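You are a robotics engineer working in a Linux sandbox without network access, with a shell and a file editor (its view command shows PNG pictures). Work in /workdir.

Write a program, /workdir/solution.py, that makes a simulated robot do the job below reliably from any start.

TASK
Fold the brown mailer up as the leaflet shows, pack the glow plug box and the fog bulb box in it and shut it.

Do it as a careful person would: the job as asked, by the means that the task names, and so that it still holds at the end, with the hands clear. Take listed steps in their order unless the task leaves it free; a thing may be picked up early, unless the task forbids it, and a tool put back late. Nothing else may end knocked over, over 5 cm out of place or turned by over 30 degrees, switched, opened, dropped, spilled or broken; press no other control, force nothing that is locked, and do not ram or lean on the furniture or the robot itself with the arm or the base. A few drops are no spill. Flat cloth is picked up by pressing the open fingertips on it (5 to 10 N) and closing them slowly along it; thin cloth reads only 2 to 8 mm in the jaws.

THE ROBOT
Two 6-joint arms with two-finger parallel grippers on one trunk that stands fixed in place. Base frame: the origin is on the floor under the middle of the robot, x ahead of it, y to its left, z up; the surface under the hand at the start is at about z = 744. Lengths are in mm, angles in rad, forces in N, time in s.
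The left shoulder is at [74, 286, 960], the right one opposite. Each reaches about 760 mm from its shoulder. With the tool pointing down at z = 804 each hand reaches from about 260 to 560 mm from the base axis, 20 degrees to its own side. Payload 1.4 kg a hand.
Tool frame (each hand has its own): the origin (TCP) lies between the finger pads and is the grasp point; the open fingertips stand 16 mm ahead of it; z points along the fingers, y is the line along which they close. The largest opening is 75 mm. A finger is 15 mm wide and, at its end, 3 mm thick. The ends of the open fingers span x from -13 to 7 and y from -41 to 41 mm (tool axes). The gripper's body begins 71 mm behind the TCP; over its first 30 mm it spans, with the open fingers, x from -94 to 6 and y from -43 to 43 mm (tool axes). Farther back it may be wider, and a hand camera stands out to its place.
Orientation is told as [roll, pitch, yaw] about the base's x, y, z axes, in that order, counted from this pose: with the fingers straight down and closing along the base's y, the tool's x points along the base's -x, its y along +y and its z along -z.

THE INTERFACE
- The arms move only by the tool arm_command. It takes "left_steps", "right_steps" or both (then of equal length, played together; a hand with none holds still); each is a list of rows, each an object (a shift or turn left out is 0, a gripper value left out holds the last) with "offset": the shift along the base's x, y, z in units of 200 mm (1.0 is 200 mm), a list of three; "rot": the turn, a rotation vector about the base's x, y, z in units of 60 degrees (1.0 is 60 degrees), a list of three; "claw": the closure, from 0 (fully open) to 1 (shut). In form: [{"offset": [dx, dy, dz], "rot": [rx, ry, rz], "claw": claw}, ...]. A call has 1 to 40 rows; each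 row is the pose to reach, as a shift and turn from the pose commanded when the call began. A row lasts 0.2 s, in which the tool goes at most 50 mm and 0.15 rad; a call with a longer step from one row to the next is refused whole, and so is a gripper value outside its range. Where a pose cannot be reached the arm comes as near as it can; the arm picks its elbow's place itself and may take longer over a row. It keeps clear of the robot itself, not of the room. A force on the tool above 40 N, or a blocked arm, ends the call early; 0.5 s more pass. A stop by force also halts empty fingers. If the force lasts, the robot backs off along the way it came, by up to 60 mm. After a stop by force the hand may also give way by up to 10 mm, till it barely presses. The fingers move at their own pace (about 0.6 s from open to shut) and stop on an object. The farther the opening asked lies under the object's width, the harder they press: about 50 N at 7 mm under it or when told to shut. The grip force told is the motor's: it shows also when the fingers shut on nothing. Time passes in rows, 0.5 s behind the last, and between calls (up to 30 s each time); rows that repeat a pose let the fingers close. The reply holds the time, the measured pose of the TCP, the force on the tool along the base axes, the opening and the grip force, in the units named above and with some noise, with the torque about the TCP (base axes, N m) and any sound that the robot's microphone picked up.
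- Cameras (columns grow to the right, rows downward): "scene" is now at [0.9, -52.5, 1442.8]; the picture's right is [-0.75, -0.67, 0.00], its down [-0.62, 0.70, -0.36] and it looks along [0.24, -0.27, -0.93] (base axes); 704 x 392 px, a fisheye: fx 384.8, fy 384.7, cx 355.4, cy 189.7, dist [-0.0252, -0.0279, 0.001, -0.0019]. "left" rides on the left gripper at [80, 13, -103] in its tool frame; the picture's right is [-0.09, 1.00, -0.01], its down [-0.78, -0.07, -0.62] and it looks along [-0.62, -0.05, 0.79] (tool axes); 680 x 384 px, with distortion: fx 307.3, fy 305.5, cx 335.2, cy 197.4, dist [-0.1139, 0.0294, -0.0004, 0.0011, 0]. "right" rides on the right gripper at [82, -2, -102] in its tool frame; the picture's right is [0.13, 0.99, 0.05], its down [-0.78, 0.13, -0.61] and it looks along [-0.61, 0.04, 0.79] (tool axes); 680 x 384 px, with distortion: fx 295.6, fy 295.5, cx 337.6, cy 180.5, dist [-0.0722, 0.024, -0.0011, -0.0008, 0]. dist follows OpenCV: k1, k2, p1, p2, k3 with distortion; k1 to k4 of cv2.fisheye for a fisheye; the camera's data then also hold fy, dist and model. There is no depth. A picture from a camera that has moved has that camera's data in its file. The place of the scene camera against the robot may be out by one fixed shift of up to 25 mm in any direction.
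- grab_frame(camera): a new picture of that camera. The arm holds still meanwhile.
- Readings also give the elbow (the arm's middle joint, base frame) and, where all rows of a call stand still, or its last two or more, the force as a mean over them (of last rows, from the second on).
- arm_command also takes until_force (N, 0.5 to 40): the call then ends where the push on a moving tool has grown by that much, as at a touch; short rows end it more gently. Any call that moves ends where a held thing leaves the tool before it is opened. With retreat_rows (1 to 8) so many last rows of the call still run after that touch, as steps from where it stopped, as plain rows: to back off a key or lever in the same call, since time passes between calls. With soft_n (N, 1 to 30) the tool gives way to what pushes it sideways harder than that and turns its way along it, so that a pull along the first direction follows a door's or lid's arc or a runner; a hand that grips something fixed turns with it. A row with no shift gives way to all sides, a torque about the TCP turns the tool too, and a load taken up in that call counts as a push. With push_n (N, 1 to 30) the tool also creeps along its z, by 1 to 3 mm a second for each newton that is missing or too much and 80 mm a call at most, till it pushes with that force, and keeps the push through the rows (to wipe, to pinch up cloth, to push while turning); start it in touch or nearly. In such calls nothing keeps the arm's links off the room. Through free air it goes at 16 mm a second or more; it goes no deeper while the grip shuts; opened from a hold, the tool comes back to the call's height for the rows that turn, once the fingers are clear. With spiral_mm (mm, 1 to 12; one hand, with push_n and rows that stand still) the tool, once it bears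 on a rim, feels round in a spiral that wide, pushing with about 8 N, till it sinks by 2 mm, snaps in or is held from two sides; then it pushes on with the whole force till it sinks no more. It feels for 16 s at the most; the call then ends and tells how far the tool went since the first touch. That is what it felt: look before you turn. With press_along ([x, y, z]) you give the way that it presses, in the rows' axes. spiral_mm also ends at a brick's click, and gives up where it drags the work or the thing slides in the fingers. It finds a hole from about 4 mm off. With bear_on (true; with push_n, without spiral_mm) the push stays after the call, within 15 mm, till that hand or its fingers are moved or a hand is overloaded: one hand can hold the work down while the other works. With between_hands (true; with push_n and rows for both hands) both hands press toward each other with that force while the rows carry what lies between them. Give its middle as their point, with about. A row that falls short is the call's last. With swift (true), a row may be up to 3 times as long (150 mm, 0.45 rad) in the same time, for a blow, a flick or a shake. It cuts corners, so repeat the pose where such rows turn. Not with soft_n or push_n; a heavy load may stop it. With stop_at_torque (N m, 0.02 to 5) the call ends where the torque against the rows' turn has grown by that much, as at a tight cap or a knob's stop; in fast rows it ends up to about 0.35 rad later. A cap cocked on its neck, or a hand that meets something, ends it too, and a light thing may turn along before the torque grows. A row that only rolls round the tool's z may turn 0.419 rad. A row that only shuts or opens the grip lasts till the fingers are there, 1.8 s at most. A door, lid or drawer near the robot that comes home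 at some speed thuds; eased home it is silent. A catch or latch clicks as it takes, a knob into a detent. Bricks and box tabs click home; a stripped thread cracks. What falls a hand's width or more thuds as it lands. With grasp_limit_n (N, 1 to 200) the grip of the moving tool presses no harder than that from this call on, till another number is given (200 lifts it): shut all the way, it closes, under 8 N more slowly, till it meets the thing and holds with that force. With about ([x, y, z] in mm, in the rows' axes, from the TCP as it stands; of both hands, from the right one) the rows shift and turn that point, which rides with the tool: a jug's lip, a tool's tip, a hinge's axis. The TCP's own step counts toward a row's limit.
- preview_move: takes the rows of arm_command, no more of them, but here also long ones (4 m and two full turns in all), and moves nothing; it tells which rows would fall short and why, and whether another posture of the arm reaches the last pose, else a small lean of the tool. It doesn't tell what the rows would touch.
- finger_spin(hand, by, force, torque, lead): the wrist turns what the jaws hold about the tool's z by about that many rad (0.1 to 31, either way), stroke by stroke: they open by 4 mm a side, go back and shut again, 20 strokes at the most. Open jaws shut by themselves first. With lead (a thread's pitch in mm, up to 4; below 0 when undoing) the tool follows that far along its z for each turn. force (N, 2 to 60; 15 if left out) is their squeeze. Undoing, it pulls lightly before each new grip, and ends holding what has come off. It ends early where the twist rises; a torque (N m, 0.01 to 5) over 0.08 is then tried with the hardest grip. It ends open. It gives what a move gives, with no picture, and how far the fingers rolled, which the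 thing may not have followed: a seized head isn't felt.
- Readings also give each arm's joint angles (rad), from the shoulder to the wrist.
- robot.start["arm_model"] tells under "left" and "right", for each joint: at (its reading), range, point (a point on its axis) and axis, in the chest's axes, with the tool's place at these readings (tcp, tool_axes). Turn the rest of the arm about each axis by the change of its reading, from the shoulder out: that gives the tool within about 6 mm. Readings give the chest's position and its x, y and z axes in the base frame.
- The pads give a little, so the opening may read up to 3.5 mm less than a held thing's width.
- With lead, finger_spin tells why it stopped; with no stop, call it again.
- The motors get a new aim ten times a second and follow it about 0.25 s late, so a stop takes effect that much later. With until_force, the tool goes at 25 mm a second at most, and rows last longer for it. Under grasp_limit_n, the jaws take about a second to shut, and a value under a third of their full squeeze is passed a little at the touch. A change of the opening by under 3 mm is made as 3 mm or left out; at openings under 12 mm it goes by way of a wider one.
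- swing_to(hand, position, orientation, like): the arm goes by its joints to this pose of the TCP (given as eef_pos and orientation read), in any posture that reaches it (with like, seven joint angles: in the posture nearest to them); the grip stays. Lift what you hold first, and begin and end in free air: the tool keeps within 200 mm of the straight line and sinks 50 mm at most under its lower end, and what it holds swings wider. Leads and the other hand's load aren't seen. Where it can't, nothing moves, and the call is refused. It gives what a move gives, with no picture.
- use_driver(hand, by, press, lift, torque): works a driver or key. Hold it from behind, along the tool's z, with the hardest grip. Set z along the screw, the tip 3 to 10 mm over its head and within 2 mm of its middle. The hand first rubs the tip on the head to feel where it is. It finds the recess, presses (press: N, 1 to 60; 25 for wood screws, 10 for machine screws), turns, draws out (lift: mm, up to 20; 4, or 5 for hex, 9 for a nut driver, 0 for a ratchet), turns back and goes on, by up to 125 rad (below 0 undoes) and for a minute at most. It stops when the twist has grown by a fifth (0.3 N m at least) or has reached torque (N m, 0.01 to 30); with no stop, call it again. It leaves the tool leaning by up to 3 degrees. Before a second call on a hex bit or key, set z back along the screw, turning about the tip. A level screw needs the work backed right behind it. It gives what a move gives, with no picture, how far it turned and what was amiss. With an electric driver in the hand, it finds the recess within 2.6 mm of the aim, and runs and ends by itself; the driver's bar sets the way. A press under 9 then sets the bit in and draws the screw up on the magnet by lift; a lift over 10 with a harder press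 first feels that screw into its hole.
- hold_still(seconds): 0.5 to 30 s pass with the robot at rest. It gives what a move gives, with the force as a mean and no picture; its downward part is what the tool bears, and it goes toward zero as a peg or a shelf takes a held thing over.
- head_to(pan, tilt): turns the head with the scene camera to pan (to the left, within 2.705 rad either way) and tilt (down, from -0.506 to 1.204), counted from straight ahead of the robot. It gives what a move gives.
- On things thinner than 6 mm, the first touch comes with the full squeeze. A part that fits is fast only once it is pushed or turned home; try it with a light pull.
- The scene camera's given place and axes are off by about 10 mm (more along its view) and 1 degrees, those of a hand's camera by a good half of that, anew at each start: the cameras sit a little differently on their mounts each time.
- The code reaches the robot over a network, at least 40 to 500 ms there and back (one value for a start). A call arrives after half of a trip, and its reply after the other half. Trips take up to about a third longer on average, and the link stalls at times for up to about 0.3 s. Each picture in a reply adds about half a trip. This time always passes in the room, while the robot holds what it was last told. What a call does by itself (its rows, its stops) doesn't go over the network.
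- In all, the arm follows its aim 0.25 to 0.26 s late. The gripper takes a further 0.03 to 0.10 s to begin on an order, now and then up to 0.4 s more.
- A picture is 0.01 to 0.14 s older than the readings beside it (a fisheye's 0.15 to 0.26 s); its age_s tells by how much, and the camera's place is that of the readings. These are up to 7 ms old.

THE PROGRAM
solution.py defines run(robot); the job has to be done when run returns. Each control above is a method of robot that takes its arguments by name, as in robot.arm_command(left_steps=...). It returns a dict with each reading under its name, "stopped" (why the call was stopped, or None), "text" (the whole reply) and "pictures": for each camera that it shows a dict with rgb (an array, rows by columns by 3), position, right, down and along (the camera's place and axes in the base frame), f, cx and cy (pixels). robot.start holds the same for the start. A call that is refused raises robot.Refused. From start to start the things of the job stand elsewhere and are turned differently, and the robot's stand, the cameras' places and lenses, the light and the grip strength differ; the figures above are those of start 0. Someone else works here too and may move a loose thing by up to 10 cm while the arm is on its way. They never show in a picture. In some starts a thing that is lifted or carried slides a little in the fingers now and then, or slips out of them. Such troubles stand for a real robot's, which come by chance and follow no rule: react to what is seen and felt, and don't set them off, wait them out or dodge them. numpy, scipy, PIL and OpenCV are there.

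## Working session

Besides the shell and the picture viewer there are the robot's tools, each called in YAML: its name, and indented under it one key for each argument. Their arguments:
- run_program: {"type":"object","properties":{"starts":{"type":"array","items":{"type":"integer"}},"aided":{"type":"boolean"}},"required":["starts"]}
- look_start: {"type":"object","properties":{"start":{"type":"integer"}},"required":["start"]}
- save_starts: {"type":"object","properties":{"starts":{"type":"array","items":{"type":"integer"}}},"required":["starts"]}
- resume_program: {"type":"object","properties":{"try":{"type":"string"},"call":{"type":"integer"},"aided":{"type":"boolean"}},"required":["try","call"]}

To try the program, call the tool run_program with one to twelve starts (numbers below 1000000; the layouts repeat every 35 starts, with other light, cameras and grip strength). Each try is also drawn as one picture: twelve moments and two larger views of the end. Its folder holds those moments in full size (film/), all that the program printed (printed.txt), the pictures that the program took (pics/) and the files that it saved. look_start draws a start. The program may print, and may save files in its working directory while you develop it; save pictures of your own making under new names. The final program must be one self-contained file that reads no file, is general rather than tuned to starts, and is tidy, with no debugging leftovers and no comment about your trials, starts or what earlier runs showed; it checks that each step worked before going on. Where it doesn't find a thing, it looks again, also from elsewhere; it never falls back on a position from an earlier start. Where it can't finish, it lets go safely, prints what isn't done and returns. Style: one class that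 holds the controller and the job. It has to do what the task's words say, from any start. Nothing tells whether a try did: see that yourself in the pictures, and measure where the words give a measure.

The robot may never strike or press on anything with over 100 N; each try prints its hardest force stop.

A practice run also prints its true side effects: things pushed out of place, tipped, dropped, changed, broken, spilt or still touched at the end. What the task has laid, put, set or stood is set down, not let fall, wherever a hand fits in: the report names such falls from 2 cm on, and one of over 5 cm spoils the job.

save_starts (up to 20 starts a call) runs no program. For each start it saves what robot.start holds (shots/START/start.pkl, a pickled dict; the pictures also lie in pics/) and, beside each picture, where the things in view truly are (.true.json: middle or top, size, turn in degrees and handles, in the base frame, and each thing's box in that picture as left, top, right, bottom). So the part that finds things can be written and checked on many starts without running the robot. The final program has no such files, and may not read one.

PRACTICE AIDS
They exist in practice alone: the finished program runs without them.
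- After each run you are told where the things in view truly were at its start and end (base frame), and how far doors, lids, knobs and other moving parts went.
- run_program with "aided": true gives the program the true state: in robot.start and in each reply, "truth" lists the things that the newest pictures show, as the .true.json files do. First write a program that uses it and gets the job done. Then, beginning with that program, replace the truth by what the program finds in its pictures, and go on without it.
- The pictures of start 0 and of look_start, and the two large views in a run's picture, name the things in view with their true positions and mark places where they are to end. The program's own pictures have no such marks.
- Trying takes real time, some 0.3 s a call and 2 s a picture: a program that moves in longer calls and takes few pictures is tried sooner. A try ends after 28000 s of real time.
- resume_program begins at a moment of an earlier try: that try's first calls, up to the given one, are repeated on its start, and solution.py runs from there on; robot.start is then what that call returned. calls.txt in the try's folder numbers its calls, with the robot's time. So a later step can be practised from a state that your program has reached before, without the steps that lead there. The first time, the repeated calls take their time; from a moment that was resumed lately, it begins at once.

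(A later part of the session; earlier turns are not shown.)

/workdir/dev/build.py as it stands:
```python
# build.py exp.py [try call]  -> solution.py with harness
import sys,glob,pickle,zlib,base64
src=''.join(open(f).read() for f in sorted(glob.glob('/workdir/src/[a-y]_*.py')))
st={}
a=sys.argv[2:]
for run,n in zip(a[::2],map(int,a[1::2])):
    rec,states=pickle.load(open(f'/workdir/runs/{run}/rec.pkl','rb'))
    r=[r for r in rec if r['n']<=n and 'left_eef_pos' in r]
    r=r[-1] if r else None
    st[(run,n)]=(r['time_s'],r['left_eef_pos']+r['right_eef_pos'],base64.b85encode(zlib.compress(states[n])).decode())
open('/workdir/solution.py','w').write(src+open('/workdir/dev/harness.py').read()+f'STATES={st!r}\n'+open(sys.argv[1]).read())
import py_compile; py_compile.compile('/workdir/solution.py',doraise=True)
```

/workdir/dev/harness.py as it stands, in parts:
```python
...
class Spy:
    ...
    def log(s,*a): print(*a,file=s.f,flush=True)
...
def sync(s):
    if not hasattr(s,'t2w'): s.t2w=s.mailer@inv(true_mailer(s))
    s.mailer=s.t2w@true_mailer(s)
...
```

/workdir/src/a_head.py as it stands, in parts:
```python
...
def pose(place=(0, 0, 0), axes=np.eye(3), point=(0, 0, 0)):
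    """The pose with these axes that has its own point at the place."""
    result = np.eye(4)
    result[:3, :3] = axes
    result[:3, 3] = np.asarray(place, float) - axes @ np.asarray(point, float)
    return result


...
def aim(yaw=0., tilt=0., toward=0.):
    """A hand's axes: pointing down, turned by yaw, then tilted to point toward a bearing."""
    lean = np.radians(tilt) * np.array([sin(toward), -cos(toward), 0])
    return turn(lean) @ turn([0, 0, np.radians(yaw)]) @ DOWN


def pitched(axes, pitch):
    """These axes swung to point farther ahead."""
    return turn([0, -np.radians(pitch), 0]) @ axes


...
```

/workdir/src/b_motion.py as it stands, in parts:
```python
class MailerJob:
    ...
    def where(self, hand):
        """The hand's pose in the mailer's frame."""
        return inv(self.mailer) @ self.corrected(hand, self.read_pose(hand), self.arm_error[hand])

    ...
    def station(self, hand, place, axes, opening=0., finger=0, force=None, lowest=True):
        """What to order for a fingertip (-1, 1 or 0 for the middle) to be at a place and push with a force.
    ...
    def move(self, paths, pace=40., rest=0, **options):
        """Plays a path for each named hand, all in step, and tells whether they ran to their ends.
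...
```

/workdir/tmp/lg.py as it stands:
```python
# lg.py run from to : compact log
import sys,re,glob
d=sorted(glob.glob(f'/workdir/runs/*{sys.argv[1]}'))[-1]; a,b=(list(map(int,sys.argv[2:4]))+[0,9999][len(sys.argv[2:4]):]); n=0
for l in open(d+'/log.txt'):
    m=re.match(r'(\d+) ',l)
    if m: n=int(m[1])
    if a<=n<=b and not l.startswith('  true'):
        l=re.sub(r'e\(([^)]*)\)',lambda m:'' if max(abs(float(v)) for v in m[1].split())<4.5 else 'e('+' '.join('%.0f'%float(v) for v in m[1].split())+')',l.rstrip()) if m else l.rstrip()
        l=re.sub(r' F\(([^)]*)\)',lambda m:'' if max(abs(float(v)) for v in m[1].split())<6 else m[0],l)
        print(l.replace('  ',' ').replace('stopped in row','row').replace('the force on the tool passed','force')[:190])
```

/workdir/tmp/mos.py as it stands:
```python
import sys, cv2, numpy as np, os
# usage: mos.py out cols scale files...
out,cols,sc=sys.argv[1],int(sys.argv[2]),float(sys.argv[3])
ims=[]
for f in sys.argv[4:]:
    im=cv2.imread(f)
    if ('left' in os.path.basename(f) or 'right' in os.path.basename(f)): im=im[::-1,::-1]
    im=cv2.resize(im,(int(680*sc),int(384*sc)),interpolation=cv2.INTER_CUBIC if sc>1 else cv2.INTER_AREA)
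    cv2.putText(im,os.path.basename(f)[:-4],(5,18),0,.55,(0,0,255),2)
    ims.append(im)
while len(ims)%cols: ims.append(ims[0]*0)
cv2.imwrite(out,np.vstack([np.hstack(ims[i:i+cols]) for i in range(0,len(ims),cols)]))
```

run_program:
  starts: [5,20,34]
  aided: true

```text
start 5: the program ran to its end; ended at 342 s after 178 calls; force stops 0; side effects: none; picture: runs/071_start5/film.png
truly, at the start (base frame, mm): brown mailer middle [391.0, -142.0, 748.0], turned 179.0 degrees; glow plug box middle [214.0, -415.0, 759.0], turned -144.0 degrees; brown mailer inside top [391.0, -146.0, 749.0], turned 179.0 degrees; fog bulb box middle [615.0, 74.0, 760.0], turned -71.0 degrees; brown mailer right back ear middle [270.0, -222.0, 748.0], turned to 0.0 degrees (shut 90.0, open 0.0); brown mailer right lid wing middle [282.0, -306.0, 748.0], turned to 0.0 degrees (shut 90.0, open 0.0); brown mailer back wall middle [390.0, -225.0, 748.0], turned to -0.0 degrees (shut 90.0, open 0.0); brown mailer lid middle [388.0, -307.0, 748.0], turned to -0.0 degrees (shut 90.0, open 0.0); brown mailer right outer wall middle [266.0, -140.0, 748.0], turned to -0.0 degrees (shut 90.0, open 0.0); brown mailer right wall top middle [236.0, -140.0, 748.0], turned to -0.0 degrees (shut 90.0, open 0.0); brown mailer right inner wall middle [207.0, -139.0, 748.0], turned to -0.0 degrees (shut 90.0, open 0.0); brown mailer tuck flap middle [387.0, -385.0, 748.0], turned to -0.0 degrees (shut 90.0, open 0.0); brown mailer left lid wing middle [495.0, -310.0, 748.0], turned to 0.0 degrees (shut 90.0, open 0.0); brown mailer right front ear middle [273.0, -59.0, 748.0], turned to -0.0 degrees (shut 90.0, open 0.0); brown mailer left back ear middle [509.0, -226.0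, 748.0], turned to 0.0 degrees (shut 90.0, open 0.0); brown mailer front wall middle [393.0, -60.0, 748.0], turned to 0.0 degrees (shut 90.0, open 0.0)
truly, at the end (base frame, mm): brown mailer middle [370.0, 5.0, 748.0], turned -62.0 degrees; glow plug box middle [361.0, -388.0, 759.0], turned -179.0 degrees; brown mailer inside top [374.0, 7.0, 749.0], turned -62.0 degrees; fog bulb box middle [427.0, 392.0, 760.0], turned 0.0 degrees; brown mailer right outer wall middle [428.0, -106.0, 748.0], turned to -0.0 degrees (shut 90.0, open 0.0); brown mailer right wall top middle [442.0, -132.0, 748.0], turned to 0.2 degrees (shut 90.0, open 0.0); brown mailer right inner wall middle [455.0, -158.0, 748.0], turned to 0.1 degrees (shut 90.0, open 0.0); brown mailer left back ear middle [387.0, 149.0, 748.0], turned to 0.1 degrees (shut 90.0, open 0.0); brown mailer back wall middle [444.0, 44.0, 748.0], turned to -0.0 degrees (shut 90.0, open 0.0); brown mailer right front ear middle [353.0, -139.0, 748.0], turned to 0.0 degrees (shut 90.0, open 0.0); brown mailer left outer wall middle [312.0, 116.0, 748.0], turned to 0.0 degrees (shut 90.0, open 0.0); brown mailer right back ear middle [498.0, -63.0, 748.0], turned to 0.1 degrees (shut 90.0, open 0.0); brown mailer left lid wing middle [468.0, 176.0, 748.0], turned to 0.1 degrees (shut 90.0, open 0.0); brown mailer left wall top middle [298.0, 143.0, 748.0], turned to -0.2 degrees (shut 90.0, open 0.0); brown mailer lid middle [516.0, 81.0, 748.0], turned to 0.0 degrees (shut 90.0, open 0.0); brown mailer left inner wall middle [285.0, 169.0, 748.0], turned to 0.2 degrees (shut 90.0, open 0.0)
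truly, parts that move: brown mailer right back ear turns from 90 (shut) to 0 (open) degrees: 0 at the start, 0 to 0.1 on the way, 0.1 at the end; brown mailer right lid wing turns from 90 (shut) to 0 (open) degrees: 0 at the start, 0 to 0.1 on the way, 0.1 at the end; brown mailer back wall turns from 90 (shut) to 0 (open) degrees: -0 at the start, -0 to -0 on the way, -0 at the end; brown mailer lid turns from 90 (shut) to 0 (open) degrees: -0 at the start, -0 to -0 on the way, 0 at the end; brown mailer right outer wall turns from 90 (shut) to 0 (open) degrees: -0 at the start, -0 to 0.1 on the way, -0 at the end; brown mailer right wall top turns from 90 (shut) to 0 (open) degrees: -0 at the start, -0.1 to 0.2 on the way, 0.2 at the end; brown mailer right inner wall turns from 90 (shut) to 0 (open) degrees: -0 at the start, -0 to 0.1 on the way, 0.1 at the end; brown mailer tuck flap turns from 90 (shut) to 0 (open) degrees: -0 at the start, -0 to 0.1 on the way, 0.1 at the end

start 20: the program ran to its end; ended at 779 s after 365 calls; force stops 5, the hardest at 57 N; side effects: none; picture: runs/071_start20/film.png
truly, at the start (base frame, mm): brown mailer middle [431.0, 46.0, 736.0], turned -3.0 degrees; glow plug box middle [312.0, -133.0, 748.0], turned 84.0 degrees; brown mailer inside top [431.0, 50.0, 737.0], turned -3.0 degrees; fog bulb box middle [229.0, 276.0, 748.0], turned -4.0 degrees; brown mailer left front ear middle [307.0, -28.0, 736.0], turned to -0.0 degrees (shut 90.0, open 0.0); brown mailer left lid wing middle [335.0, 218.0, 736.0], turned to 0.0 degrees (shut 90.0, open 0.0); brown mailer left back ear middle [316.0, 135.0, 736.0], turned to 0.0 degrees (shut 90.0, open 0.0); brown mailer left wall top middle [276.0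, 55.0, 736.0], turned to 0.0 degrees (shut 90.0, open 0.0); brown mailer left outer wall middle [306.0, 53.0, 736.0], turned to -0.0 degrees (shut 90.0, open 0.0); brown mailer left inner wall middle [247.0, 57.0, 736.0], turned to 0.0 degrees (shut 90.0, open 0.0); brown mailer lid middle [440.0, 210.0, 736.0], turned to -0.0 degrees (shut 90.0, open 0.0); brown mailer tuck flap middle [445.0, 288.0, 736.0], turned to -0.0 degrees (shut 90.0, open 0.0); brown mailer front wall middle [426.0, -37.0, 736.0], turned to 0.0 degrees (shut 90.0, open 0.0); brown mailer back wall middle [436.0, 129.0, 736.0], turned to -0.0 degrees (shut 90.0, open 0.0); brown mailer right lid wing middle [547.0, 205.0, 736.0], turned to 0.0 degrees (shut 90.0, open 0.0); brown mailer right back ear middle [555.0, 121.0, 736.0], turned to 0.0 degrees (shut 90.0, open 0.0)
truly, at the end (base frame, mm): brown mailer middle [455.0, 20.0, 736.0], turned -83.0 degrees; glow plug box middle [447.0, -9.0, 751.0], turned 97.0 degrees; brown mailer inside top [459.0, 21.0, 737.0], turned -83.0 degrees; fog bulb box middle [445.0, 61.0, 751.0], turned 7.0 degrees; brown mailer left wall top middle [436.0, 164.0, 752.0], turned to 155.1 degrees (shut 90.0, open 0.0); brown mailer left front ear middle [383.0, 106.0, 771.0], turned to 91.8 degrees (shut 90.0, open 0.0); brown mailer left outer wall middle [439.0, 143.0, 744.0], turned to 17.1 degrees (shut 90.0, open 0.0); brown mailer left inner wall middle [440.0, 136.0, 747.0], turned to 19.4 degrees (shut 90.0, open 0.0); brown mailer right front ear middle [404.0, -69.0, 768.0], turned to 121.4 degrees (shut 90.0, open 0.0); brown mailer right wall top middle [472.0, -112.0, 771.0], turned to 157.6 degrees (shut 90.0, open 0.0); brown mailer left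 lid wing middle [557.0, 140.0, 827.0], turned to 0.5 degrees (shut 90.0, open 0.0); brown mailer right outer wall middle [470.0, -96.0, 754.0], turned to 44.4 degrees (shut 90.0, open 0.0); brown mailer right inner wall middle [468.0, -87.0, 757.0], turned to 8.6 degrees (shut 90.0, open 0.0)
truly, parts that move: brown mailer left front ear turns from 90 (shut) to 0 (open) degrees: -0 at the start, -0 to 172 on the way, 91.8 at the end; brown mailer left lid wing turns from 90 (shut) to 0 (open) degrees: 0 at the start, 0 to 0.6 on the way, 0.5 at the end; brown mailer left back ear turns from 90 (shut) to 0 (open) degrees: 0 at the start, -1.3 to 159.3 on the way, 90.6 at the end; brown mailer left wall top turns from 90 (shut) to 0 (open) degrees: 0 at the start, -0.1 to 155.1 on the way, 155.1 at the end; brown mailer left outer wall turns from 90 (shut) to 0 (open) degrees: -0 at the start, -0 to 100.3 on the way, 17.1 at the end; brown mailer left inner wall turns from 90 (shut) to 0 (open) degrees: 0 at the start, -11.4 to 36.2 on the way, 19.4 at the end; brown mailer lid turns from 90 (shut) to 0 (open) degrees: -0 at the start, -0 to 19.3 on the way, 5.6 at the end; brown mailer tuck flap turns from 90 (shut) to 0 (open) degrees: -0 at the start, -0 to 1.7 on the way, 1.3 at the end

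start 34: the program ran to its end; ended at 766 s after 334 calls; force stops 0; side effects: pk bulb was dropped, not set down; picture: runs/071_start34/film.png
truly, at the start (base frame, mm): brown mailer middle [430.0, -95.0, 744.0], turned -127.0 degrees; glow plug box middle [399.0, -393.0, 756.0], turned 30.0 degrees; brown mailer inside top [433.0, -97.0, 746.0], turned -127.0 degrees; fog bulb box middle [671.0, 24.0, 757.0], turned -78.0 degrees; brown mailer right inner wall middle [318.0, -242.0, 744.0], turned to 0.0 degrees (shut 90.0, open 0.0); brown mailer right wall top middle [336.0, -218.0, 744.0], turned to 0.0 degrees (shut 90.0, open 0.0); brown mailer left front ear middle [437.0, 50.0, 744.0], turned to -0.0 degrees (shut 90.0, open 0.0); brown mailer right back ear middle [422.0, -240.0, 744.0], turned to 0.0 degrees (shut 90.0, open 0.0); brown mailer right lid wing middle [497.0, -280.0, 744.0], turned to 0.0 degrees (shut 90.0, open 0.0); brown mailer right outer wall middle [354.0, -194.0, 744.0], turned to -0.0 degrees (shut 90.0, open 0.0)
truly, at the end (base frame, mm): brown mailer middle [401.0, -204.0, 799.0], turned -16.0 degrees; glow plug box middle [384.0, -407.0, 756.0], turned 94.0 degrees; brown mailer inside top [401.0, -202.0, 796.0], turned -16.0 degrees; brown mailer front wall middle [401.0, -202.0, 875.0], turned to 52.4 degrees (shut 90.0, open 0.0); brown mailer left front ear middle [315.0, -158.0, 859.0], turned to 90.3 degrees (shut 90.0, open 0.0); brown mailer left outer wall middle [280.0, -171.0, 799.0], turned to -1.5 degrees (shut 90.0, open 0.0); brown mailer left wall top middle [252.0, -163.0, 799.0], turned to 21.5 degrees (shut 90.0, open 0.0); brown mailer left inner wall middle [227.0, -147.0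, 801.0], turned to -1.2 degrees (shut 90.0, open 0.0); brown mailer left back ear middle [310.0, -138.0, 767.0], turned to 65.1 degrees (shut 90.0, open 0.0); brown mailer right front ear middle [500.0, -210.0, 859.0], turned to 84.8 degrees (shut 90.0, open 0.0); brown mailer back wall middle [412.0, -165.0, 744.0], turned to 75.4 degrees (shut 90.0, open 0.0); brown mailer right outer wall middle [517.0, -216.0, 804.0], turned to 49.7 degrees (shut 90.0, open 0.0); brown mailer right inner wall middle [524.0, -177.0, 814.0], turned to 71.1 degrees (shut 90.0, open 0.0); brown mailer right back ear middle [508.0, -193.0, 768.0], turned to 76.0 degrees (shut 90.0, open 0.0); brown mailer right wall top middle [541.0, -199.0, 810.0], turned to 28.8 degrees (shut 90.0, open 0.0); brown mailer left lid wing middle [331.0, -57.0, 749.0], turned to 0.4 degrees (shut 90.0, open 0.0)
truly, parts that move: brown mailer right inner wall turns from 90 (shut) to 0 (open) degrees: 0 at the start, 0 to 125.1 on the way, 71.1 at the end; brown mailer right wall top turns from 90 (shut) to 0 (open) degrees: 0 at the start, -0.1 to 62.7 on the way, 28.8 at the end; brown mailer left front ear turns from 90 (shut) to 0 (open) degrees: -0 at the start, -0 to 172 on the way, 90.3 at the end; brown mailer right back ear turns from 90 (shut) to 0 (open) degrees: 0 at the start, -3.6 to 149.1 on the way, 76 at the end; brown mailer right lid wing turns from 90 (shut) to 0 (open) degrees: 0 at the start, 0 to 0.3 on the way, 0.3 at the end; brown mailer right outer wall turns from 90 (shut) to 0 (open) degrees: -0 at the start, -0.1 to 90.6 on the way, 49.7 at the end; brown mailer right front ear turns from 90 (shut) to 0 (open) degrees: -0 at the start, -0 to 172 on the way, 84.8 at the end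; brown mailer back wall turns from 90 (shut) to 0 (open) degrees: -0 at the start, -0.4 to 85.8 on the way, 75.4 at the end
```

```bash
cd /workdir; for n in 5 20 34; do echo == $n; grep -E '^(at|cal)' runs/071_start$n/log.txt | sed 's/\.[0-9]*//g; s/ to.*//' | uniq | tr '\n' ';'; echo; grep -A1 '^#' runs/071_start$n/log.txt | grep -v '^--' | cut -d' ' -f1,2 | sed 's/ [lr](.*//' | tr '\n' ' '; done; echo; python3 tmp/lg.py 071_start5 160 | grep -v '^at' | cut -c1-150 | head -14
```

```text
== 5
cal True;at [ 389 -145] -91;at [408   31] -92;at [374  56] -57;at [377   37] -19;at [348  12] 3;at [361   6] 15;at [366   3] 23;at [369   2] 27;
# make_room 32 == 20
cal True;at [428  46] 86;at [434  46 ] 82;at [388   3] 47;at [374  -1] 38;at [370  -1] 36;at [369  -1] 36;
# make_room 32 # raise_front 143 # raise_back 163 # square_up 179 # set_back 198 # fold_ears 215 # roll_sides 247 # pack 290 # fold_lid 320 # shut_lid 355 == 34
cal True;at [420 -96] -38;at [425 -19] 3;at [428    0] 24;at [429   0] 28;
# make_room 32 # raise_front 108 # raise_back 128 # square_up 144 # set_back 159 # fold_ears 176 # roll_sides 208 # pack 251 # fold_lid 288 # shut_lid 324 
162 l(79 61 30) w0 r(-21 -139 28) w0 M(1 2 1|0/0)
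163 l(51 86 -3) e(20 -20 9) F(4 1 11) w0 r(2 -142 -2) e(-15 3 5) w0 M(1 2 1|0/0)
164 l(71 66 56) w0 r(-13 -139 53) w0 M(1 2 1|0/0)
165 l(97 411 214) w75 r(-326 -268 214) w75 M(7 2 1|-5/0)
169 l(79 61 30) w0 r(-21 -139 28) w0 M(1 2 1|0/0)
170 l(51 86 -3) e(20 -20 9) F(5 0 10) w0 r(2 -142 -2) e(-16 2 6) w0 M(1 2 1|0/0)
171 l(71 66 56) w0 r(-14 -140 53) w0 M(1 2 1|0/0)
172 l(97 411 214) w75 r(-326 -268 214) w75 M(7 2 1|-5/0)
176 l(79 61 30) w0 r(-21 -139 28) w0 M(1 2 1|0/0)
177 l(51 86 -3) e(20 -20 9) F(5 -0 9) w0 r(2 -142 -2) e(-15 2 5) F(-6 -3 6) w0 M(1 2 1|1/0)
178 l(71 65 56) w0 r(-13 -140 53) w0 M(1 2 1|1/0)
Traceback (most recent call last):
 File "solution.py", line 1259, in run
  try: j.main()
```

```bash
cd /workdir && cp tmp/e.py tmp/efull.py && cat > tmp/e.py <<'E'
class Dev(MailerJob):
    def main(s):
        h='right'; d=1
        for lean,pitch,w,N,pace in ((0,0,0,6,16),(0,15,0,6,16),(12,10,0,6,16),(-12,10,0,6,16),(30,10,0,6,16),(0,10,40,6,16),(0,10,0,2,16),(0,10,0,14,16),(0,10,0,6,5),(12,10,0,14,16)):
            s.sync(); M=s.mailer; R=M[:3,:3].T; ax=R@pitched(aim(0,-lean,90*d),pitch); u=R@(0,d,0)
            at=lambda t,z=0,n=0,a=0: s.station(h,t*u+(0,0,3+z),ax,w,force=a*u-(0,0,n))
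            s.move({h:[at(0,25)]}); s.move({h:[at(0,5),at(0,0,N),at(0,0,N,.6*N),at(60,0,N,.6*N)]},pace=pace)
            got=s.where(h)[:3,3]@u; F=s.reading[h+'_wrist_force']; s.sync()
            log('R',lean,pitch,w,N,pace,'hand %.0f blank %.0f'%(got,(s.mailer-M)[1,3]*d),F); d=-d
            s.move({h:[pose((0,0,z))@s.where(h) for z in (0,25)]})
E
python3 dev/build.py tmp/e.py 071_start5 158; python3 tmp/lg.py 071_start20 143 289 | cut -c1-170 | sed 's/ w0//g' | awk 'NR<2 || /#|!!/ || /F=|B=/' | sed -n '1,200p' | awk '{print}' | grep -nE '' | sed 's/^[0-9]*://' | sed -n '18,80p'
```

```text
168 l(234 46 43) w75 M(5 -3 19|1/14) F=21 rfe=90 row=2
169 r(-71 -96 29) w24 M(-1 0 9|-1/4) F=31 rfe=71
170 r(-81 -110 84) w60 M(-1 0 9|-1/4) F=32 rfe=52
171 r(-12 -26 27) M(-1 -1 9|-1/4) F=32 rfe=52
172 r(-62 -25 -19) e(42 -1 21) F(-4 -2 25) M(-1 -1 6|-1/0) B=4 F=32 L=3 rfe=52
173 l(64 47 207) w75 M(-1 -1 6|-1/0) B=82 F=32 L=10 rfe=52
174 l(210 116 117) w75 M(-1 -1 6|-1/0) B=36 F=32 rfe=52
175 l(144 255 150) w75 M(-1 -1 6|-1/0) B=36 F=32 rfe=52
176 r(-212 -203 150) M(-2 0 6|-1/0) F=32 rfe=52
# square_up
179 l(19 60 28) r(-21 -180 30) M(1 -2 6|0/0) B=35 F=32 rfe=52
180 l(110 -10 -3) e(-14 18 9) F(-6 3 8) r(-109 -157 -4) e(35 -11 11) F(4 0 10) M(36 -25 6|-25/0) B=33 F=32 rfe=52
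181 l(110 -16 -3) e(-11 18 9) F(1 -1 11) r(-115 -155 -4) e(37 -11 11) F(6 2 7) M(37 -27 6|-27/0) B=33 F=32 rfe=52
182 l(99 2 116) r(-78 -166 117) M(37 -27 6|-27/0) B=33 F=32 rfe=52
183 l(-95 290 150) r(-95 -290 150) M(-10 1 6|10/0) F=32 rfe=52
185 l(-1 180 28) r(-21 -40 28) M(2 -1 6|1/0) B=33 F=32 rfe=52
186 l(59 170 -2) e(-23 7 7) F(-6 1 8) r(-2 -40 -3) e(-10 0 7) F(-1 0 9) M(10 -3 6|-3/0) B=33 F=32 rfe=52
187 l(64 167 -2) e(-22 8 7) F(-6 1 6) r(-4 -41 -3) e(-7 1 7) F(-4 -2 9) M(11 -3 6|-3/0) B=33 F=32 rfe=52
188 l(42 175 115) r(-12 -40 114) M(10 -3 6|-3/0) B=33 F=32 rfe=52
189 l(-95 290 150) r(-95 -290 150) M(-2 1 6|6/0) F=32 rfe=52
191 l(-21 120 28) r(-21 -100 30) M(2 -1 6|1/0) B=33 F=32 rfe=52
192 l(11 118 -2) e(-22 3 7) F(-1 -2 7) r(-47 -104 -2) e(19 6 10) F(1 0 17) M(4 -2 6|-0/0) B=33 F=32 rfe=52
193 l(17 116 -2) e(-23 4 7) F(-6 -0 8) r(-44 -106 -2) e(18 6 10) F(-1 -1 15) M(5 -2 6|-1/0) B=33 F=32 rfe=52
194 l(-6 120 115) r(-27 -100 117) M(5 -2 6|-1/0) F=32 rfe=52
195 l(-95 290 150) r(-95 -290 150) M(1 0 6|4/0) F=32 rfe=52
# set_back
198 r(-6 -146 27) M(2 -1 6|0/0) B=33 F=32 rfe=52
199 r(-18 -183 -25) e(7 32 26) F(1 -0 29) M(2 -1 6|0/0) B=33 F=32 rfe=52
200 l(215 63 79) e(1 0 5) M(2 -1 6|0/0) B=33 rfe=52
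201 l(-102 64 91) M(2 -1 6|0/0) F=32 L=19 rbe=-4 rfe=52 T=2
202 l(132 63 158) M(2 -1 6|0/0) B=71 F=32 L=6 rfe=52
203 l(-102 64 91) M(2 -1 6|0/0) F=32 L=19 rbe=-4 rfe=52
204 l(132 63 158) M(2 -1 6|0/0) B=76 F=32 L=7 rfe=52
205 l(-102 64 91) e(3 0 5) M(2 -1 6|0/0) F=32 L=19 rbe=-3 rfe=52
206 l(132 63 158) M(2 -1 6|0/0) B=78 F=32 L=7 rfe=52
207 l(-102 64 91) M(2 -1 6|0/0) F=32 L=19 rbe=-4 rfe=52
208 l(132 63 158) M(2 -1 6|0/0) B=79 F=32 L=7 rfe=52
209 l(-102 64 91) e(3 -0 4) M(2 -1 6|0/0) F=32 L=19 rbe=-3 rfe=52
210 l(132 63 158) M(2 -1 6|0/0) B=80 F=32 L=8 rfe=52
211 l(132 153 158) M(2 -1 6|0/0) B=80 F=32 L=8 rfe=52
# fold_ears
215 r(-109 -61 63) w46 M(3 -1 6|0/0) B=80 F=32 L=8 rfe=52
216 r(-71 -61 24) e(6 4 4) w3 M(12 0 6|-2/0) B=77 F=53 L=7 rfe=52
217 r(-57 -61 27) w3 M(10 0 6|-1/0) B=77 F=86 L=7 rfe=52
219 l(80 165 47) M(3 -1 6|0/0) B=77 F=86 rfe=52
220 l(39 60 27) M(1 -1 6|1/0) B=70 F=86 lbe=149 L=7 rfe=52
221 l(29 120 26) M(1 -1 6|1/0) B=70 F=86 lbe=76 rfe=52
222 l(4 174 79) M(1 -1 6|1/0) B=70 F=86 lbe=76 rfe=52
223 l(-100 139 65) M(1 -1 6|1/0) B=70 F=86 lbe=76 rfe=52
224 l(-41 60 25) e(6 1 2) M(3 -4 6|1/0) B=70 F=86 lbe=76 lfe=172 rfe=52
225 l(-29 121 25) M(3 -4 6|1/0) B=70 F=86 lbe=76 lfe=92 rfe=52
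226 l(-53 148 97) M(3 -4 6|1/0) B=70 F=86 lbe=76 lfe=92 rfe=52
227 l(-86 292 150) M(3 -4 6|1/0) B=70 F=86 lbe=76 lfe=92 L=7 rfe=52
228 r(-71 -61 24) e(4 3 4) w3 M(10 -0 6|0/0) B=70 F=54 lbe=76 lfe=92 L=7 rfe=52
229 r(-103 -61 84) w40 M(8 -1 6|-1/0) B=70 F=48 lbe=76 lfe=92 L=7 rfe=52
230 r(-115 -287 150) w40 M(8 -1 6|-1/0) F=48 lbe=76 lfe=92 rfe=52
232 l(-97 61 63) w46 M(2 -1 6|0/0) B=70 F=48 lbe=76 lfe=92 L=7 rfe=52
233 l(-71 61 24) w2 M(2 -1 6|0/0) B=70 F=56 lbe=76 lfe=92 L=6 rfe=52
234 l(-57 61 27) w2 M(3 -4 6|0/0) B=70 F=87 lbe=76 lfe=92 L=6 rfe=52
236 r(81 -165 44) M(2 -1 6|0/0) F=87 lbe=76 lfe=92 rfe=52
237 r(41 -61 29) M(2 0 6|0/0) B=70 F=87 lbe=76 lfe=92 L=6 rbe=157 rfe=52
238 r(32 -120 29) M(2 0 6|0/0) B=70 F=87 lbe=76 lfe=92 rbe=81 rfe=52
239 r(7 -174 82) M(2 0 6|0/0) F=87 lbe=76 lfe=92 rbe=81 rfe=52
```

resume_program:
  try: "071_start5"
  call: 158
  aided: true

```text
start 5: the program ran to its end; ended at 369 s after 30 calls; force stops 0; side effects: the hand isn't clear of pk mailer; picture: runs/072_start5/film.png
truly, at the start (base frame, mm): brown mailer middle [391.0, -142.0, 748.0], turned 179.0 degrees; glow plug box middle [214.0, -415.0, 759.0], turned -144.0 degrees; brown mailer inside top [391.0, -146.0, 749.0], turned 179.0 degrees; fog bulb box middle [615.0, 74.0, 760.0], turned -71.0 degrees; brown mailer right back ear middle [270.0, -222.0, 748.0], turned to 0.0 degrees (shut 90.0, open 0.0); brown mailer right lid wing middle [282.0, -306.0, 748.0], turned to 0.0 degrees (shut 90.0, open 0.0); brown mailer back wall middle [390.0, -225.0, 748.0], turned to -0.0 degrees (shut 90.0, open 0.0); brown mailer lid middle [388.0, -307.0, 748.0], turned to -0.0 degrees (shut 90.0, open 0.0); brown mailer right outer wall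 middle [266.0, -140.0, 748.0], turned to -0.0 degrees (shut 90.0, open 0.0); brown mailer right wall top middle [236.0, -140.0, 748.0], turned to -0.0 degrees (shut 90.0, open 0.0); brown mailer right inner wall middle [207.0, -139.0, 748.0], turned to -0.0 degrees (shut 90.0, open 0.0); brown mailer tuck flap middle [387.0, -385.0, 748.0], turned to -0.0 degrees (shut 90.0, open 0.0); brown mailer left lid wing middle [495.0, -310.0, 748.0], turned to 0.0 degrees (shut 90.0, open 0.0); brown mailer right front ear middle [273.0, -59.0, 748.0], turned to -0.0 degrees (shut 90.0, open 0.0); brown mailer left back ear middle [509.0, -226.0, 748.0], turned to 0.0 degrees (shut 90.0, open 0.0); brown mailer front wall middle [393.0, -60.0, 748.0], turned to 0.0 degrees (shut 90.0, open 0.0)
truly, at the end (base frame, mm): brown mailer middle [381.0, -16.0, 748.0], turned -65.0 degrees; brown mailer inside top [384.0, -14.0, 749.0], turned -65.0 degrees; fog bulb box middle [427.0, 392.0, 760.0], turned 0.0 degrees; brown mailer front wall middle [306.0, -51.0, 748.0], turned to 0.1 degrees (shut 90.0, open 0.0); brown mailer back wall middle [456.0, 20.0, 748.0], turned to 0.0 degrees (shut 90.0, open 0.0); brown mailer right outer wall middle [434.0, -129.0, 748.0], turned to 0.1 degrees (shut 90.0, open 0.0); brown mailer right front ear middle [358.0, -159.0, 748.0], turned to 0.1 degrees (shut 90.0, open 0.0); brown mailer right wall top middle [447.0, -156.0, 748.0], turned to 0.2 degrees (shut 90.0, open 0.0); brown mailer right back ear middle [506.0, -89.0, 748.0], turned to 0.1 degrees (shut 90.0, open 0.0); brown mailer left outer wall middle [328.0, 97.0, 748.0], turned to 0.1 degrees (shut 90.0, open 0.0); brown mailer left front ear middle [256.0, 58.0, 748.0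], turned to 0.1 degrees (shut 90.0, open 0.0); brown mailer right inner wall middle [459.0, -182.0, 748.0], turned to 0.1 degrees (shut 90.0, open 0.0); brown mailer left back ear middle [404.0, 127.0, 748.0], turned to 0.1 degrees (shut 90.0, open 0.0); brown mailer left wall top middle [315.0, 124.0, 748.0], turned to -0.2 degrees (shut 90.0, open 0.0); brown mailer lid middle [530.0, 54.0, 748.0], turned to -0.0 degrees (shut 90.0, open 0.0); brown mailer left inner wall middle [303.0, 151.0, 748.0], turned to 0.2 degrees (shut 90.0, open 0.0)
truly, parts that move: brown mailer right back ear turns from 90 (shut) to 0 (open) degrees: 0 at the start, 0 to 0.1 on the way, 0.1 at the end; brown mailer right lid wing turns from 90 (shut) to 0 (open) degrees: 0 at the start, 0 to 0.1 on the way, 0.1 at the end; brown mailer back wall turns from 90 (shut) to 0 (open) degrees: -0 at the start, -0 to -0 on the way, 0 at the end; brown mailer lid turns from 90 (shut) to 0 (open) degrees: -0 at the start, -0 to -0 on the way, -0 at the end; brown mailer right outer wall turns from 90 (shut) to 0 (open) degrees: -0 at the start, -0 to 0.1 on the way, 0.1 at the end; brown mailer right wall top turns from 90 (shut) to 0 (open) degrees: -0 at the start, -0.1 to 0.2 on the way, 0.2 at the end; brown mailer right inner wall turns from 90 (shut) to 0 (open) degrees: -0 at the start, -0 to 0.1 on the way, 0.1 at the end; brown mailer tuck flap turns from 90 (shut) to 0 (open) degrees: -0 at the start, -0 to 0.1 on the way, 0.1 at the end
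```

```bash
cd /workdir && grep -E '^R|Err' runs/072*/log.txt
```

```text
R 0 0 0 6 16 hand 63 blank 43 [-2.5, -4.7, 7.0]
R 0 15 0 6 16 hand 56 blank 40 [1.0, 4.7, 8.4]
R 12 10 0 6 16 hand 64 blank 43 [1.0, -1.9, 7.6]
R -12 10 0 6 16 hand 57 blank 47 [0.6, 4.4, 10.4]
R 30 10 0 6 16 hand 65 blank 47 [2.2, 1.2, 8.8]
R 0 10 40 6 16 hand 56 blank 41 [1.9, 6.5, 15.2]
R 0 10 0 2 16 hand 62 blank 18 [-2.3, -3.6, 3.1]
R 0 10 0 14 16 hand 68 blank 48 [1.6, 5.9, 18.1]
R 0 10 0 6 5 hand 68 blank 55 [-1.7, -3.8, 4.0]
R 12 10 0 14 16 hand 67 blank 45 [1.0, 7.8, 17.4]
```

```bash
cd /workdir
cat > tmp/lg.py <<'E'
# lg.py run from to : compact log (angles only when changed)
import sys,re,glob
d=sorted(glob.glob(f'/workdir/runs/*{sys.argv[1]}*'))[-1]; a,b=(list(map(int,sys.argv[2:4]))+[0,9999][len(sys.argv[2:4]):]); n=0; last={}
def ch(m):
    k,v=m[1],int(m[2])
    if abs(last.get(k,0)-v)<2: return ''
    last[k]=v; return m[0]
def mm(m):
    v=list(map(float,re.split('[ |/]',m[1])))
    if 'M' in last and max(abs(p-q) for p,q in zip(v,last['M']))<2: return ''
    last['M']=v; return m[0]
for l in open(d+'/log.txt'):
    m=re.match(r'(\d+) ',l); l=l.rstrip()
    if m: n=int(m[1])
    if a<=n<=b and not l.startswith(('  true','at ')):
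        if m:
            l=re.sub(r' e\(([^)]*)\)',lambda m:'' if max(abs(float(v)) for v in m[1].split())<4.5 else 'e('+' '.join('%.0f'%float(v) for v in m[1].split())+')',l)
            l=re.sub(r' F\(([^)]*)\)',lambda m:'' if max(abs(float(v)) for v in m[1].split())<6 else m[0][1:],l)
            l=re.sub(r' M\(([^)]*)\)',mm,re.sub(r' (\w+)=(-?\d+)',ch,l)).replace(' w0','')
        print(re.sub(r'\(the readings.*|; the commanded.*|out of reach, approached as far as the arm can|the force on the tool passed|stopped in','',l)[:170])
E
python3 tmp/lg.py 071_start20 240 289; python3 tmp/lg.py 071_start34 174 250
```

```text
240 r(-70 -160 68) M(2 0 6|0/0) B=70 F=87 lbe=76 lfe=91 rbe=81 rfe=52
241 r(-41 -59 24)e(6 -1 1) rfe=172
242 r(-28 -121 25) rfe=91
243 r(-52 -148 96)
244 r(-117 -286 150) L=6
# roll_sides
247 r(145 -64 146)
248 r(118 -64 160) B=80
249 r(117 -152 161)
251 r(9 -97 56) w40
252 r(9 -95 12) w13 rbe=85
253 r(-36 -110 -22)e(38 13 24)F(-5 -2 27) w3 rbe=90
254 r(-7 -100 -6)e(15 5 14)F(-6 -3 25) w2
255 l(-59 61 97) w36
256 l(-100 292 150) w36 F=81
258 l(-7 235 20) F=50
259 r(-8 -99 -6)e(16 3 15)F(-12 -4 30) w2 M(3 -2 18|0/7) row=7
260 l(-8 188 8)
261 r(-8 -100 -6)e(15 6 15)F(-8 -4 23) w2 M(3 -1 6|0/0) liw=4 low=10 lwt=5
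262 l(-7 100 94) lbe=88 low=83
264 l(-9 84 31)e(-0 -12 25)F(-5 5 19) w40 F=57 lbe=154 lfe=122 liw=33 low=98 lwt=51 !!  row 17 (left hand):  its limit at 44 N 
265 l(-7 95 10)e(-2 -23 46)F(-4 2 18) w39 B=78 lfe=124 liw=36 lwt=49 !!  row 4 (left hand):  its limit at 57 N 
266 l(-23 101 1)e(26 -29 56)F(-2 2 13) M(6 -7 6|-0/0) lbe=159 lfe=149 liw=-11 low=100 lwt=98 !!  row 6 (left hand):  its limit at 45 N 
267 l(-7 95 10)e(5 -2 0)F(-0 -1 15) M(7 -4 6|-0/0) F=46 lbe=91 lfe=90 liw=26 low=5 lwt=154
268 l(-23 101 1)e(19 -9 8)F(0 -0 22) lfe=92 low=10
269 l(-7 95 10)e(7 -2 0)F(-3 -1 12) low=6
270 l(-23 101 1)e(18 -11 7)F(-1 1 23) w4 M(9 -3 6|-0/0) F=48 lfe=108 !! left hand : row 11 (row 11: the arm would meet the other arm; short by 5.0 mm and 0.017 rad) the l
False
271 l(-18 99 4)e(12 -7 3)F(6 -1 20) F=46 lfe=95 !! the left forearm leant on something, up to 8 N
272 r(-7 -200 133) M(14 2 6|5/0) B=76 low=8
274 r(-7 -235 20) M(3 -0 6|1/0)
275 l(-22 99 3)e(11 -4 4)F(3 0 19) M(3 2 21|1/9) lfe=93 low=10
276 r(-7 -188 8) rbe=81
277 l(-22 98 4)e(11 -5 3)F(3 1 20) M(4 1 8|2/2) riw=4 rwt=4
278 r(-8 -100 94) M(4 2 13|2/4) lfe=96 low=12 rbe=86 row=81
280 r(-9 -84 31)e(5 11 7)F(-3 -0 6) w38 M(6 2 6|3/0) B=60 F=49 lfe=94 liw=24 rbe=164 rfe=160 riw=6 row=111 rwt=99
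281 r(-7 -95 10)e(4 9 14)F(-10 -6 30) w21 B=57 rbe=167 rfe=164 riw=-24 row=95 rwt=163
282 r(-25 -100 -1)e(23 17 31)F(-3 -5 19) w23 !!  row 10 (right hand):  its limit at 40 N 
283 r(-7 -95 10)e(0 11 -2)F(-2 0 14) w30 M(5 4 6|2/0) rbe=162 rfe=158 riw=-7 row=84 rwt=158
284 r(-25 -100 -1)e(11 29 4)F(-6 -14 26) w32 M(8 14 6|0/0) F=47 lfe=98 liw=20 low=14 riw=-11 rwt=161 !! right hand : row 9 (row 9: the arm would meet the other arm; short
285 r(-7 -95 10)e(-2 16 -4)F(-6 5 13) w29 rfe=156 riw=-9
286 r(-25 -100 -1)e(17 25 10)F(-4 -8 19) w38 !! right hand : row 10 (row 10: the arm would meet the other arm; short by 3.0 mm and 0.07 rad)  row 11 (right hand):  its li
False
287 l(-22 102 1)e(22 2 9) r(-25 -100 -1)e(19 30 9)F(2 -3 6) w29 M(9 14 6|2/0) lfe=100 !!  row 10 (left hand): the arm was blocked (arm near the other arm)
288 l(-7 200 133) r(-7 -200 133) M(3 17 6|-2/0) lfe=92 rbe=151 rfe=142 riw=2 row=71 rwt=159
# pack
176 r(-109 -61 63)e(-6 -1 -3) w46 M(9 1 -2|-0/0) B=80 F=32 L=7 rfe=52
177 r(-71 -61 24)e(5 5 5) w3 M(18 6 -2|-0/0) B=77 F=54
178 r(-57 -61 27)e(5 4 7)F(0 -1 11) w3 F=85
180 l(80 165 47) M(9 1 -2|0/0)
181 l(39 60 27) B=70 lbe=141
182 l(29 120 26) lbe=72
183 l(4 174 79)
184 l(-100 139 65)
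185 l(-41 60 25) lfe=172
186 l(-29 121 25) lfe=91
187 l(-53 148 97)
188 l(-87 291 150)
189 r(-71 -61 24)e(4 3 5) w3 M(18 3 -2|0/0) F=55
190 r(-103 -61 84) w40 M(15 2 -2|-1/0) F=48
191 r(-125 -287 150) w40
193 l(-97 61 63) w46 M(9 1 -2|0/0)
194 l(-71 61 24) w3 F=56
195 l(-57 61 27) w3 M(10 -1 -2|0/0) F=86
197 r(81 -165 44) M(10 2 -2|1/0)
198 r(42 -61 29) rbe=149
199 r(32 -120 29) rbe=76
200 r(7 -174 82)
201 r(-70 -160 68)
202 r(-41 -59 24)e(6 -1 1) rfe=172
203 r(-28 -121 25) rfe=92
204 r(-52 -148 96)
205 r(-125 -289 150)
# roll_sides
208 r(155 -63 147)
209 r(125 -63 162)e(-2 -0 -5) B=80
210 r(125 -153 163)
212 r(9 -97 56) w40
213 r(9 -95 12) w13 rbe=83
214 r(-36 -110 -23)e(38 14 24)F(-4 -1 25) w3 B=85 F=88 rbe=90 rfe=90
215 r(-7 -100 -6)e(13 5 12)F(-3 -2 17) w2
216 l(-59 61 97) w36
217 l(-102 290 150) w36
219 l(-7 235 20)
220 r(-7 -99 -6)e(14 3 12)F(-4 -2 19) w2 M(9 1 11|-0/7) row=7
221 l(-7 188 8)
222 r(-7 -100 -6)e(14 5 12)F(-7 -3 13) w2 M(9 2 -2|-0/0) liw=4 low=9 lwt=4
223 l(-8 100 94) low=7 lwt=28
225 l(-9 84 31) w37
226 l(-7 95 10) w2
227 l(-23 101 0)e(12 -12 5) w2 M(10 -2 -2|1/0)
228 l(-7 95 10) w2
229 l(-23 101 0)e(8 -5 7)F(-1 10 10) w7 lfe=81 !! left hand : row 10 (row 10: the arm would meet the other arm; short by 9.0 mm and 0.017 rad)
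230 l(-7 95 10)e(-8 -4 -6) w2 lfe=92
231 l(-23 101 0)e(0 -6 2)F(-5 9 15) w9 lfe=86 !! left hand : row 10 (row 10: the arm would meet the other arm; short by 3.0 mm and 0.052 rad)
False
232 l(-18 99 3)e(-0 -5 -2)F(2 -7 4) w2 lfe=88 low=4
233 r(-7 -200 133) M(9 3 -2|-0/0) B=80 lfe=90 low=6
235 r(-8 -235 20) rbe=76
236 l(-18 98 3)e(-1 6 -1) w2 M(2 10 7|-3/5) B=78
237 r(-7 -188 8) lfe=88
238 l(-18 97 3)e(-5 7 -1)F(-2 5 7) w3 M(-1 12 -1|-3/0) riw=3 rwt=3
239 r(-8 -100 94) rbe=85 riw=6 row=76 rwt=7
241 r(-8 -84 31)e(6 4 6) w38 M(9 2 -2|0/0) F=90 rbe=93 riw=74 row=89 rwt=55
242 r(-7 -95 10)e(6 1 0) w9 rbe=90 riw=125 row=91
243 r(-22 -102 0)e(14 7 8)F(-6 -13 8) w11 M(7 3 -1|-1/0) riw=121 rwt=58 !! right hand : row 9 (row 9: the arm would meet the other arm; short by 9.0 mm and 0.052 rad)
244 r(-7 -95 10) w9 M(6 -0 -2|-1/0) B=81 riw=123 rwt=56
245 r(-22 -102 0)e(6 5 4)F(-2 -14 19) w14 M(7 3 -2|-2/0) riw=120 rwt=60 !! right hand : row 9 (row 9: the arm would meet the other arm; short by 3.0 mm and 0.07 rad)
246 r(-7 -95 10)e(-7 -5 -4) w9 M(6 -0 -2|-1/0)
247 r(-22 -102 0)F(-2 -11 23) w16 riw=117 rwt=63 !! right hand : row 10 (row 10: the arm would meet the other arm; short by 4.0 mm and 0.087 rad)
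False
248 l(-23 101 0)e(7 -6 2)F(0 4 7) w3 r(-22 -102 0)e(5 6 6)F(0 -2 11) w9 M(5 1 -2|-3/0) lfe=86 low=4 riw=120 rwt=60 !!  row 9 (left hand): the arm was blocked (arm near th
249 l(-7 200 133) r(-7 -200 133)e(-6 -6 -7) w9 M(-21 -114 149|12/30) F=79 lfe=71 lwt=21 riw=123 rwt=55
# pack
```

```bash
cd /workdir && python3 tmp/lg.py 051_start10; python3 tmp/lg.py 056_start10 | tail -8; python3 tmp/mos.py tmp/a.png 3 .6 $(ls runs/051_start10/pics/*right.png | tail -3)
```

```text
174 r(10 -97 56) w40 M(-8 -2 3|-1/1) B=80 F=88 lbe=78 lfe=46 rbe=83 rfe=84
175 l(-58 61 27)F(0 0 6) w2 F=86
176 r(10 -95 12) w10 rbe=86 rfe=86
177 r(-36 -109 -23)e(39 12 25)F(-3 -2 25) w3 B=87 rbe=90 rfe=90
178 r(-6 -100 -6)e(14 4 12)F(-3 -2 16) w2
180 l(-59 61 27) w36
181 l(-57 61 27) w2
182 r(10 -100 12) w40 M(-5 -2 3|-0/1) B=80 rbe=83 rfe=84
183 l(-58 61 27) w2 M(-7 -4 3|-0/0)
184 r(5 -95 12) w10 rbe=85
185 r(-41 -109 -23)e(39 12 25)F(-3 -2 25) w3 M(-8 -2 2|-0/0) B=84 rbe=90 rfe=90
186 r(-11 -100 -6)e(15 4 12)F(-3 -1 14) w2
188 l(-59 61 27) w36
189 l(-57 61 27) w2
190 r(5 -100 12) w40 M(-4 -4 4|-0/1) B=80 rbe=83 rfe=84
191 l(-58 61 27) w2 M(-6 -3 2|0/0)
192 r(15 -95 12) w13
193 r(-32 -109 -24)e(40 12 26)F(-4 -2 24) w3 B=89 rbe=89 rfe=89
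194 r(-1 -99 -6)e(15 4 12)F(-3 -1 15) w2
196 l(-59 61 27) w36 F=60
197 l(-57 61 27) w2 F=87
198 r(15 -100 12) w40 B=80 rbe=83 rfe=84
t= 475.6
193 r(-7 -94 12) w16 M(-5 -3 5|-1/1) riw=114
194 r(-7 -95 12) w8 riw=118 rwt=62
195 r(-21 -97 3)e(11 6 6)F(0 -4 7) w9 M(-4 1 3|-2/0) riw=115 rwt=64
196 r(-19 -94 4)e(11 6 6)F(-2 -12 11) w12 M(-2 5 4|-2/1) riw=110 rwt=70
197 r(-18 -92 3)e(7 3 6)F(-6 -16 12) w16 B=83 riw=108 rwt=72
198 r(-22 -100 3)e(13 6 5) w8 M(-6 2 3|-1/0) riw=120 rwt=60
199 r(-7 -95 73) w34 M(-5 -7 5|-2/2) B=80 low=2 rbe=86 rfe=88 riw=70 row=75 rwt=39
t= 475.7
```

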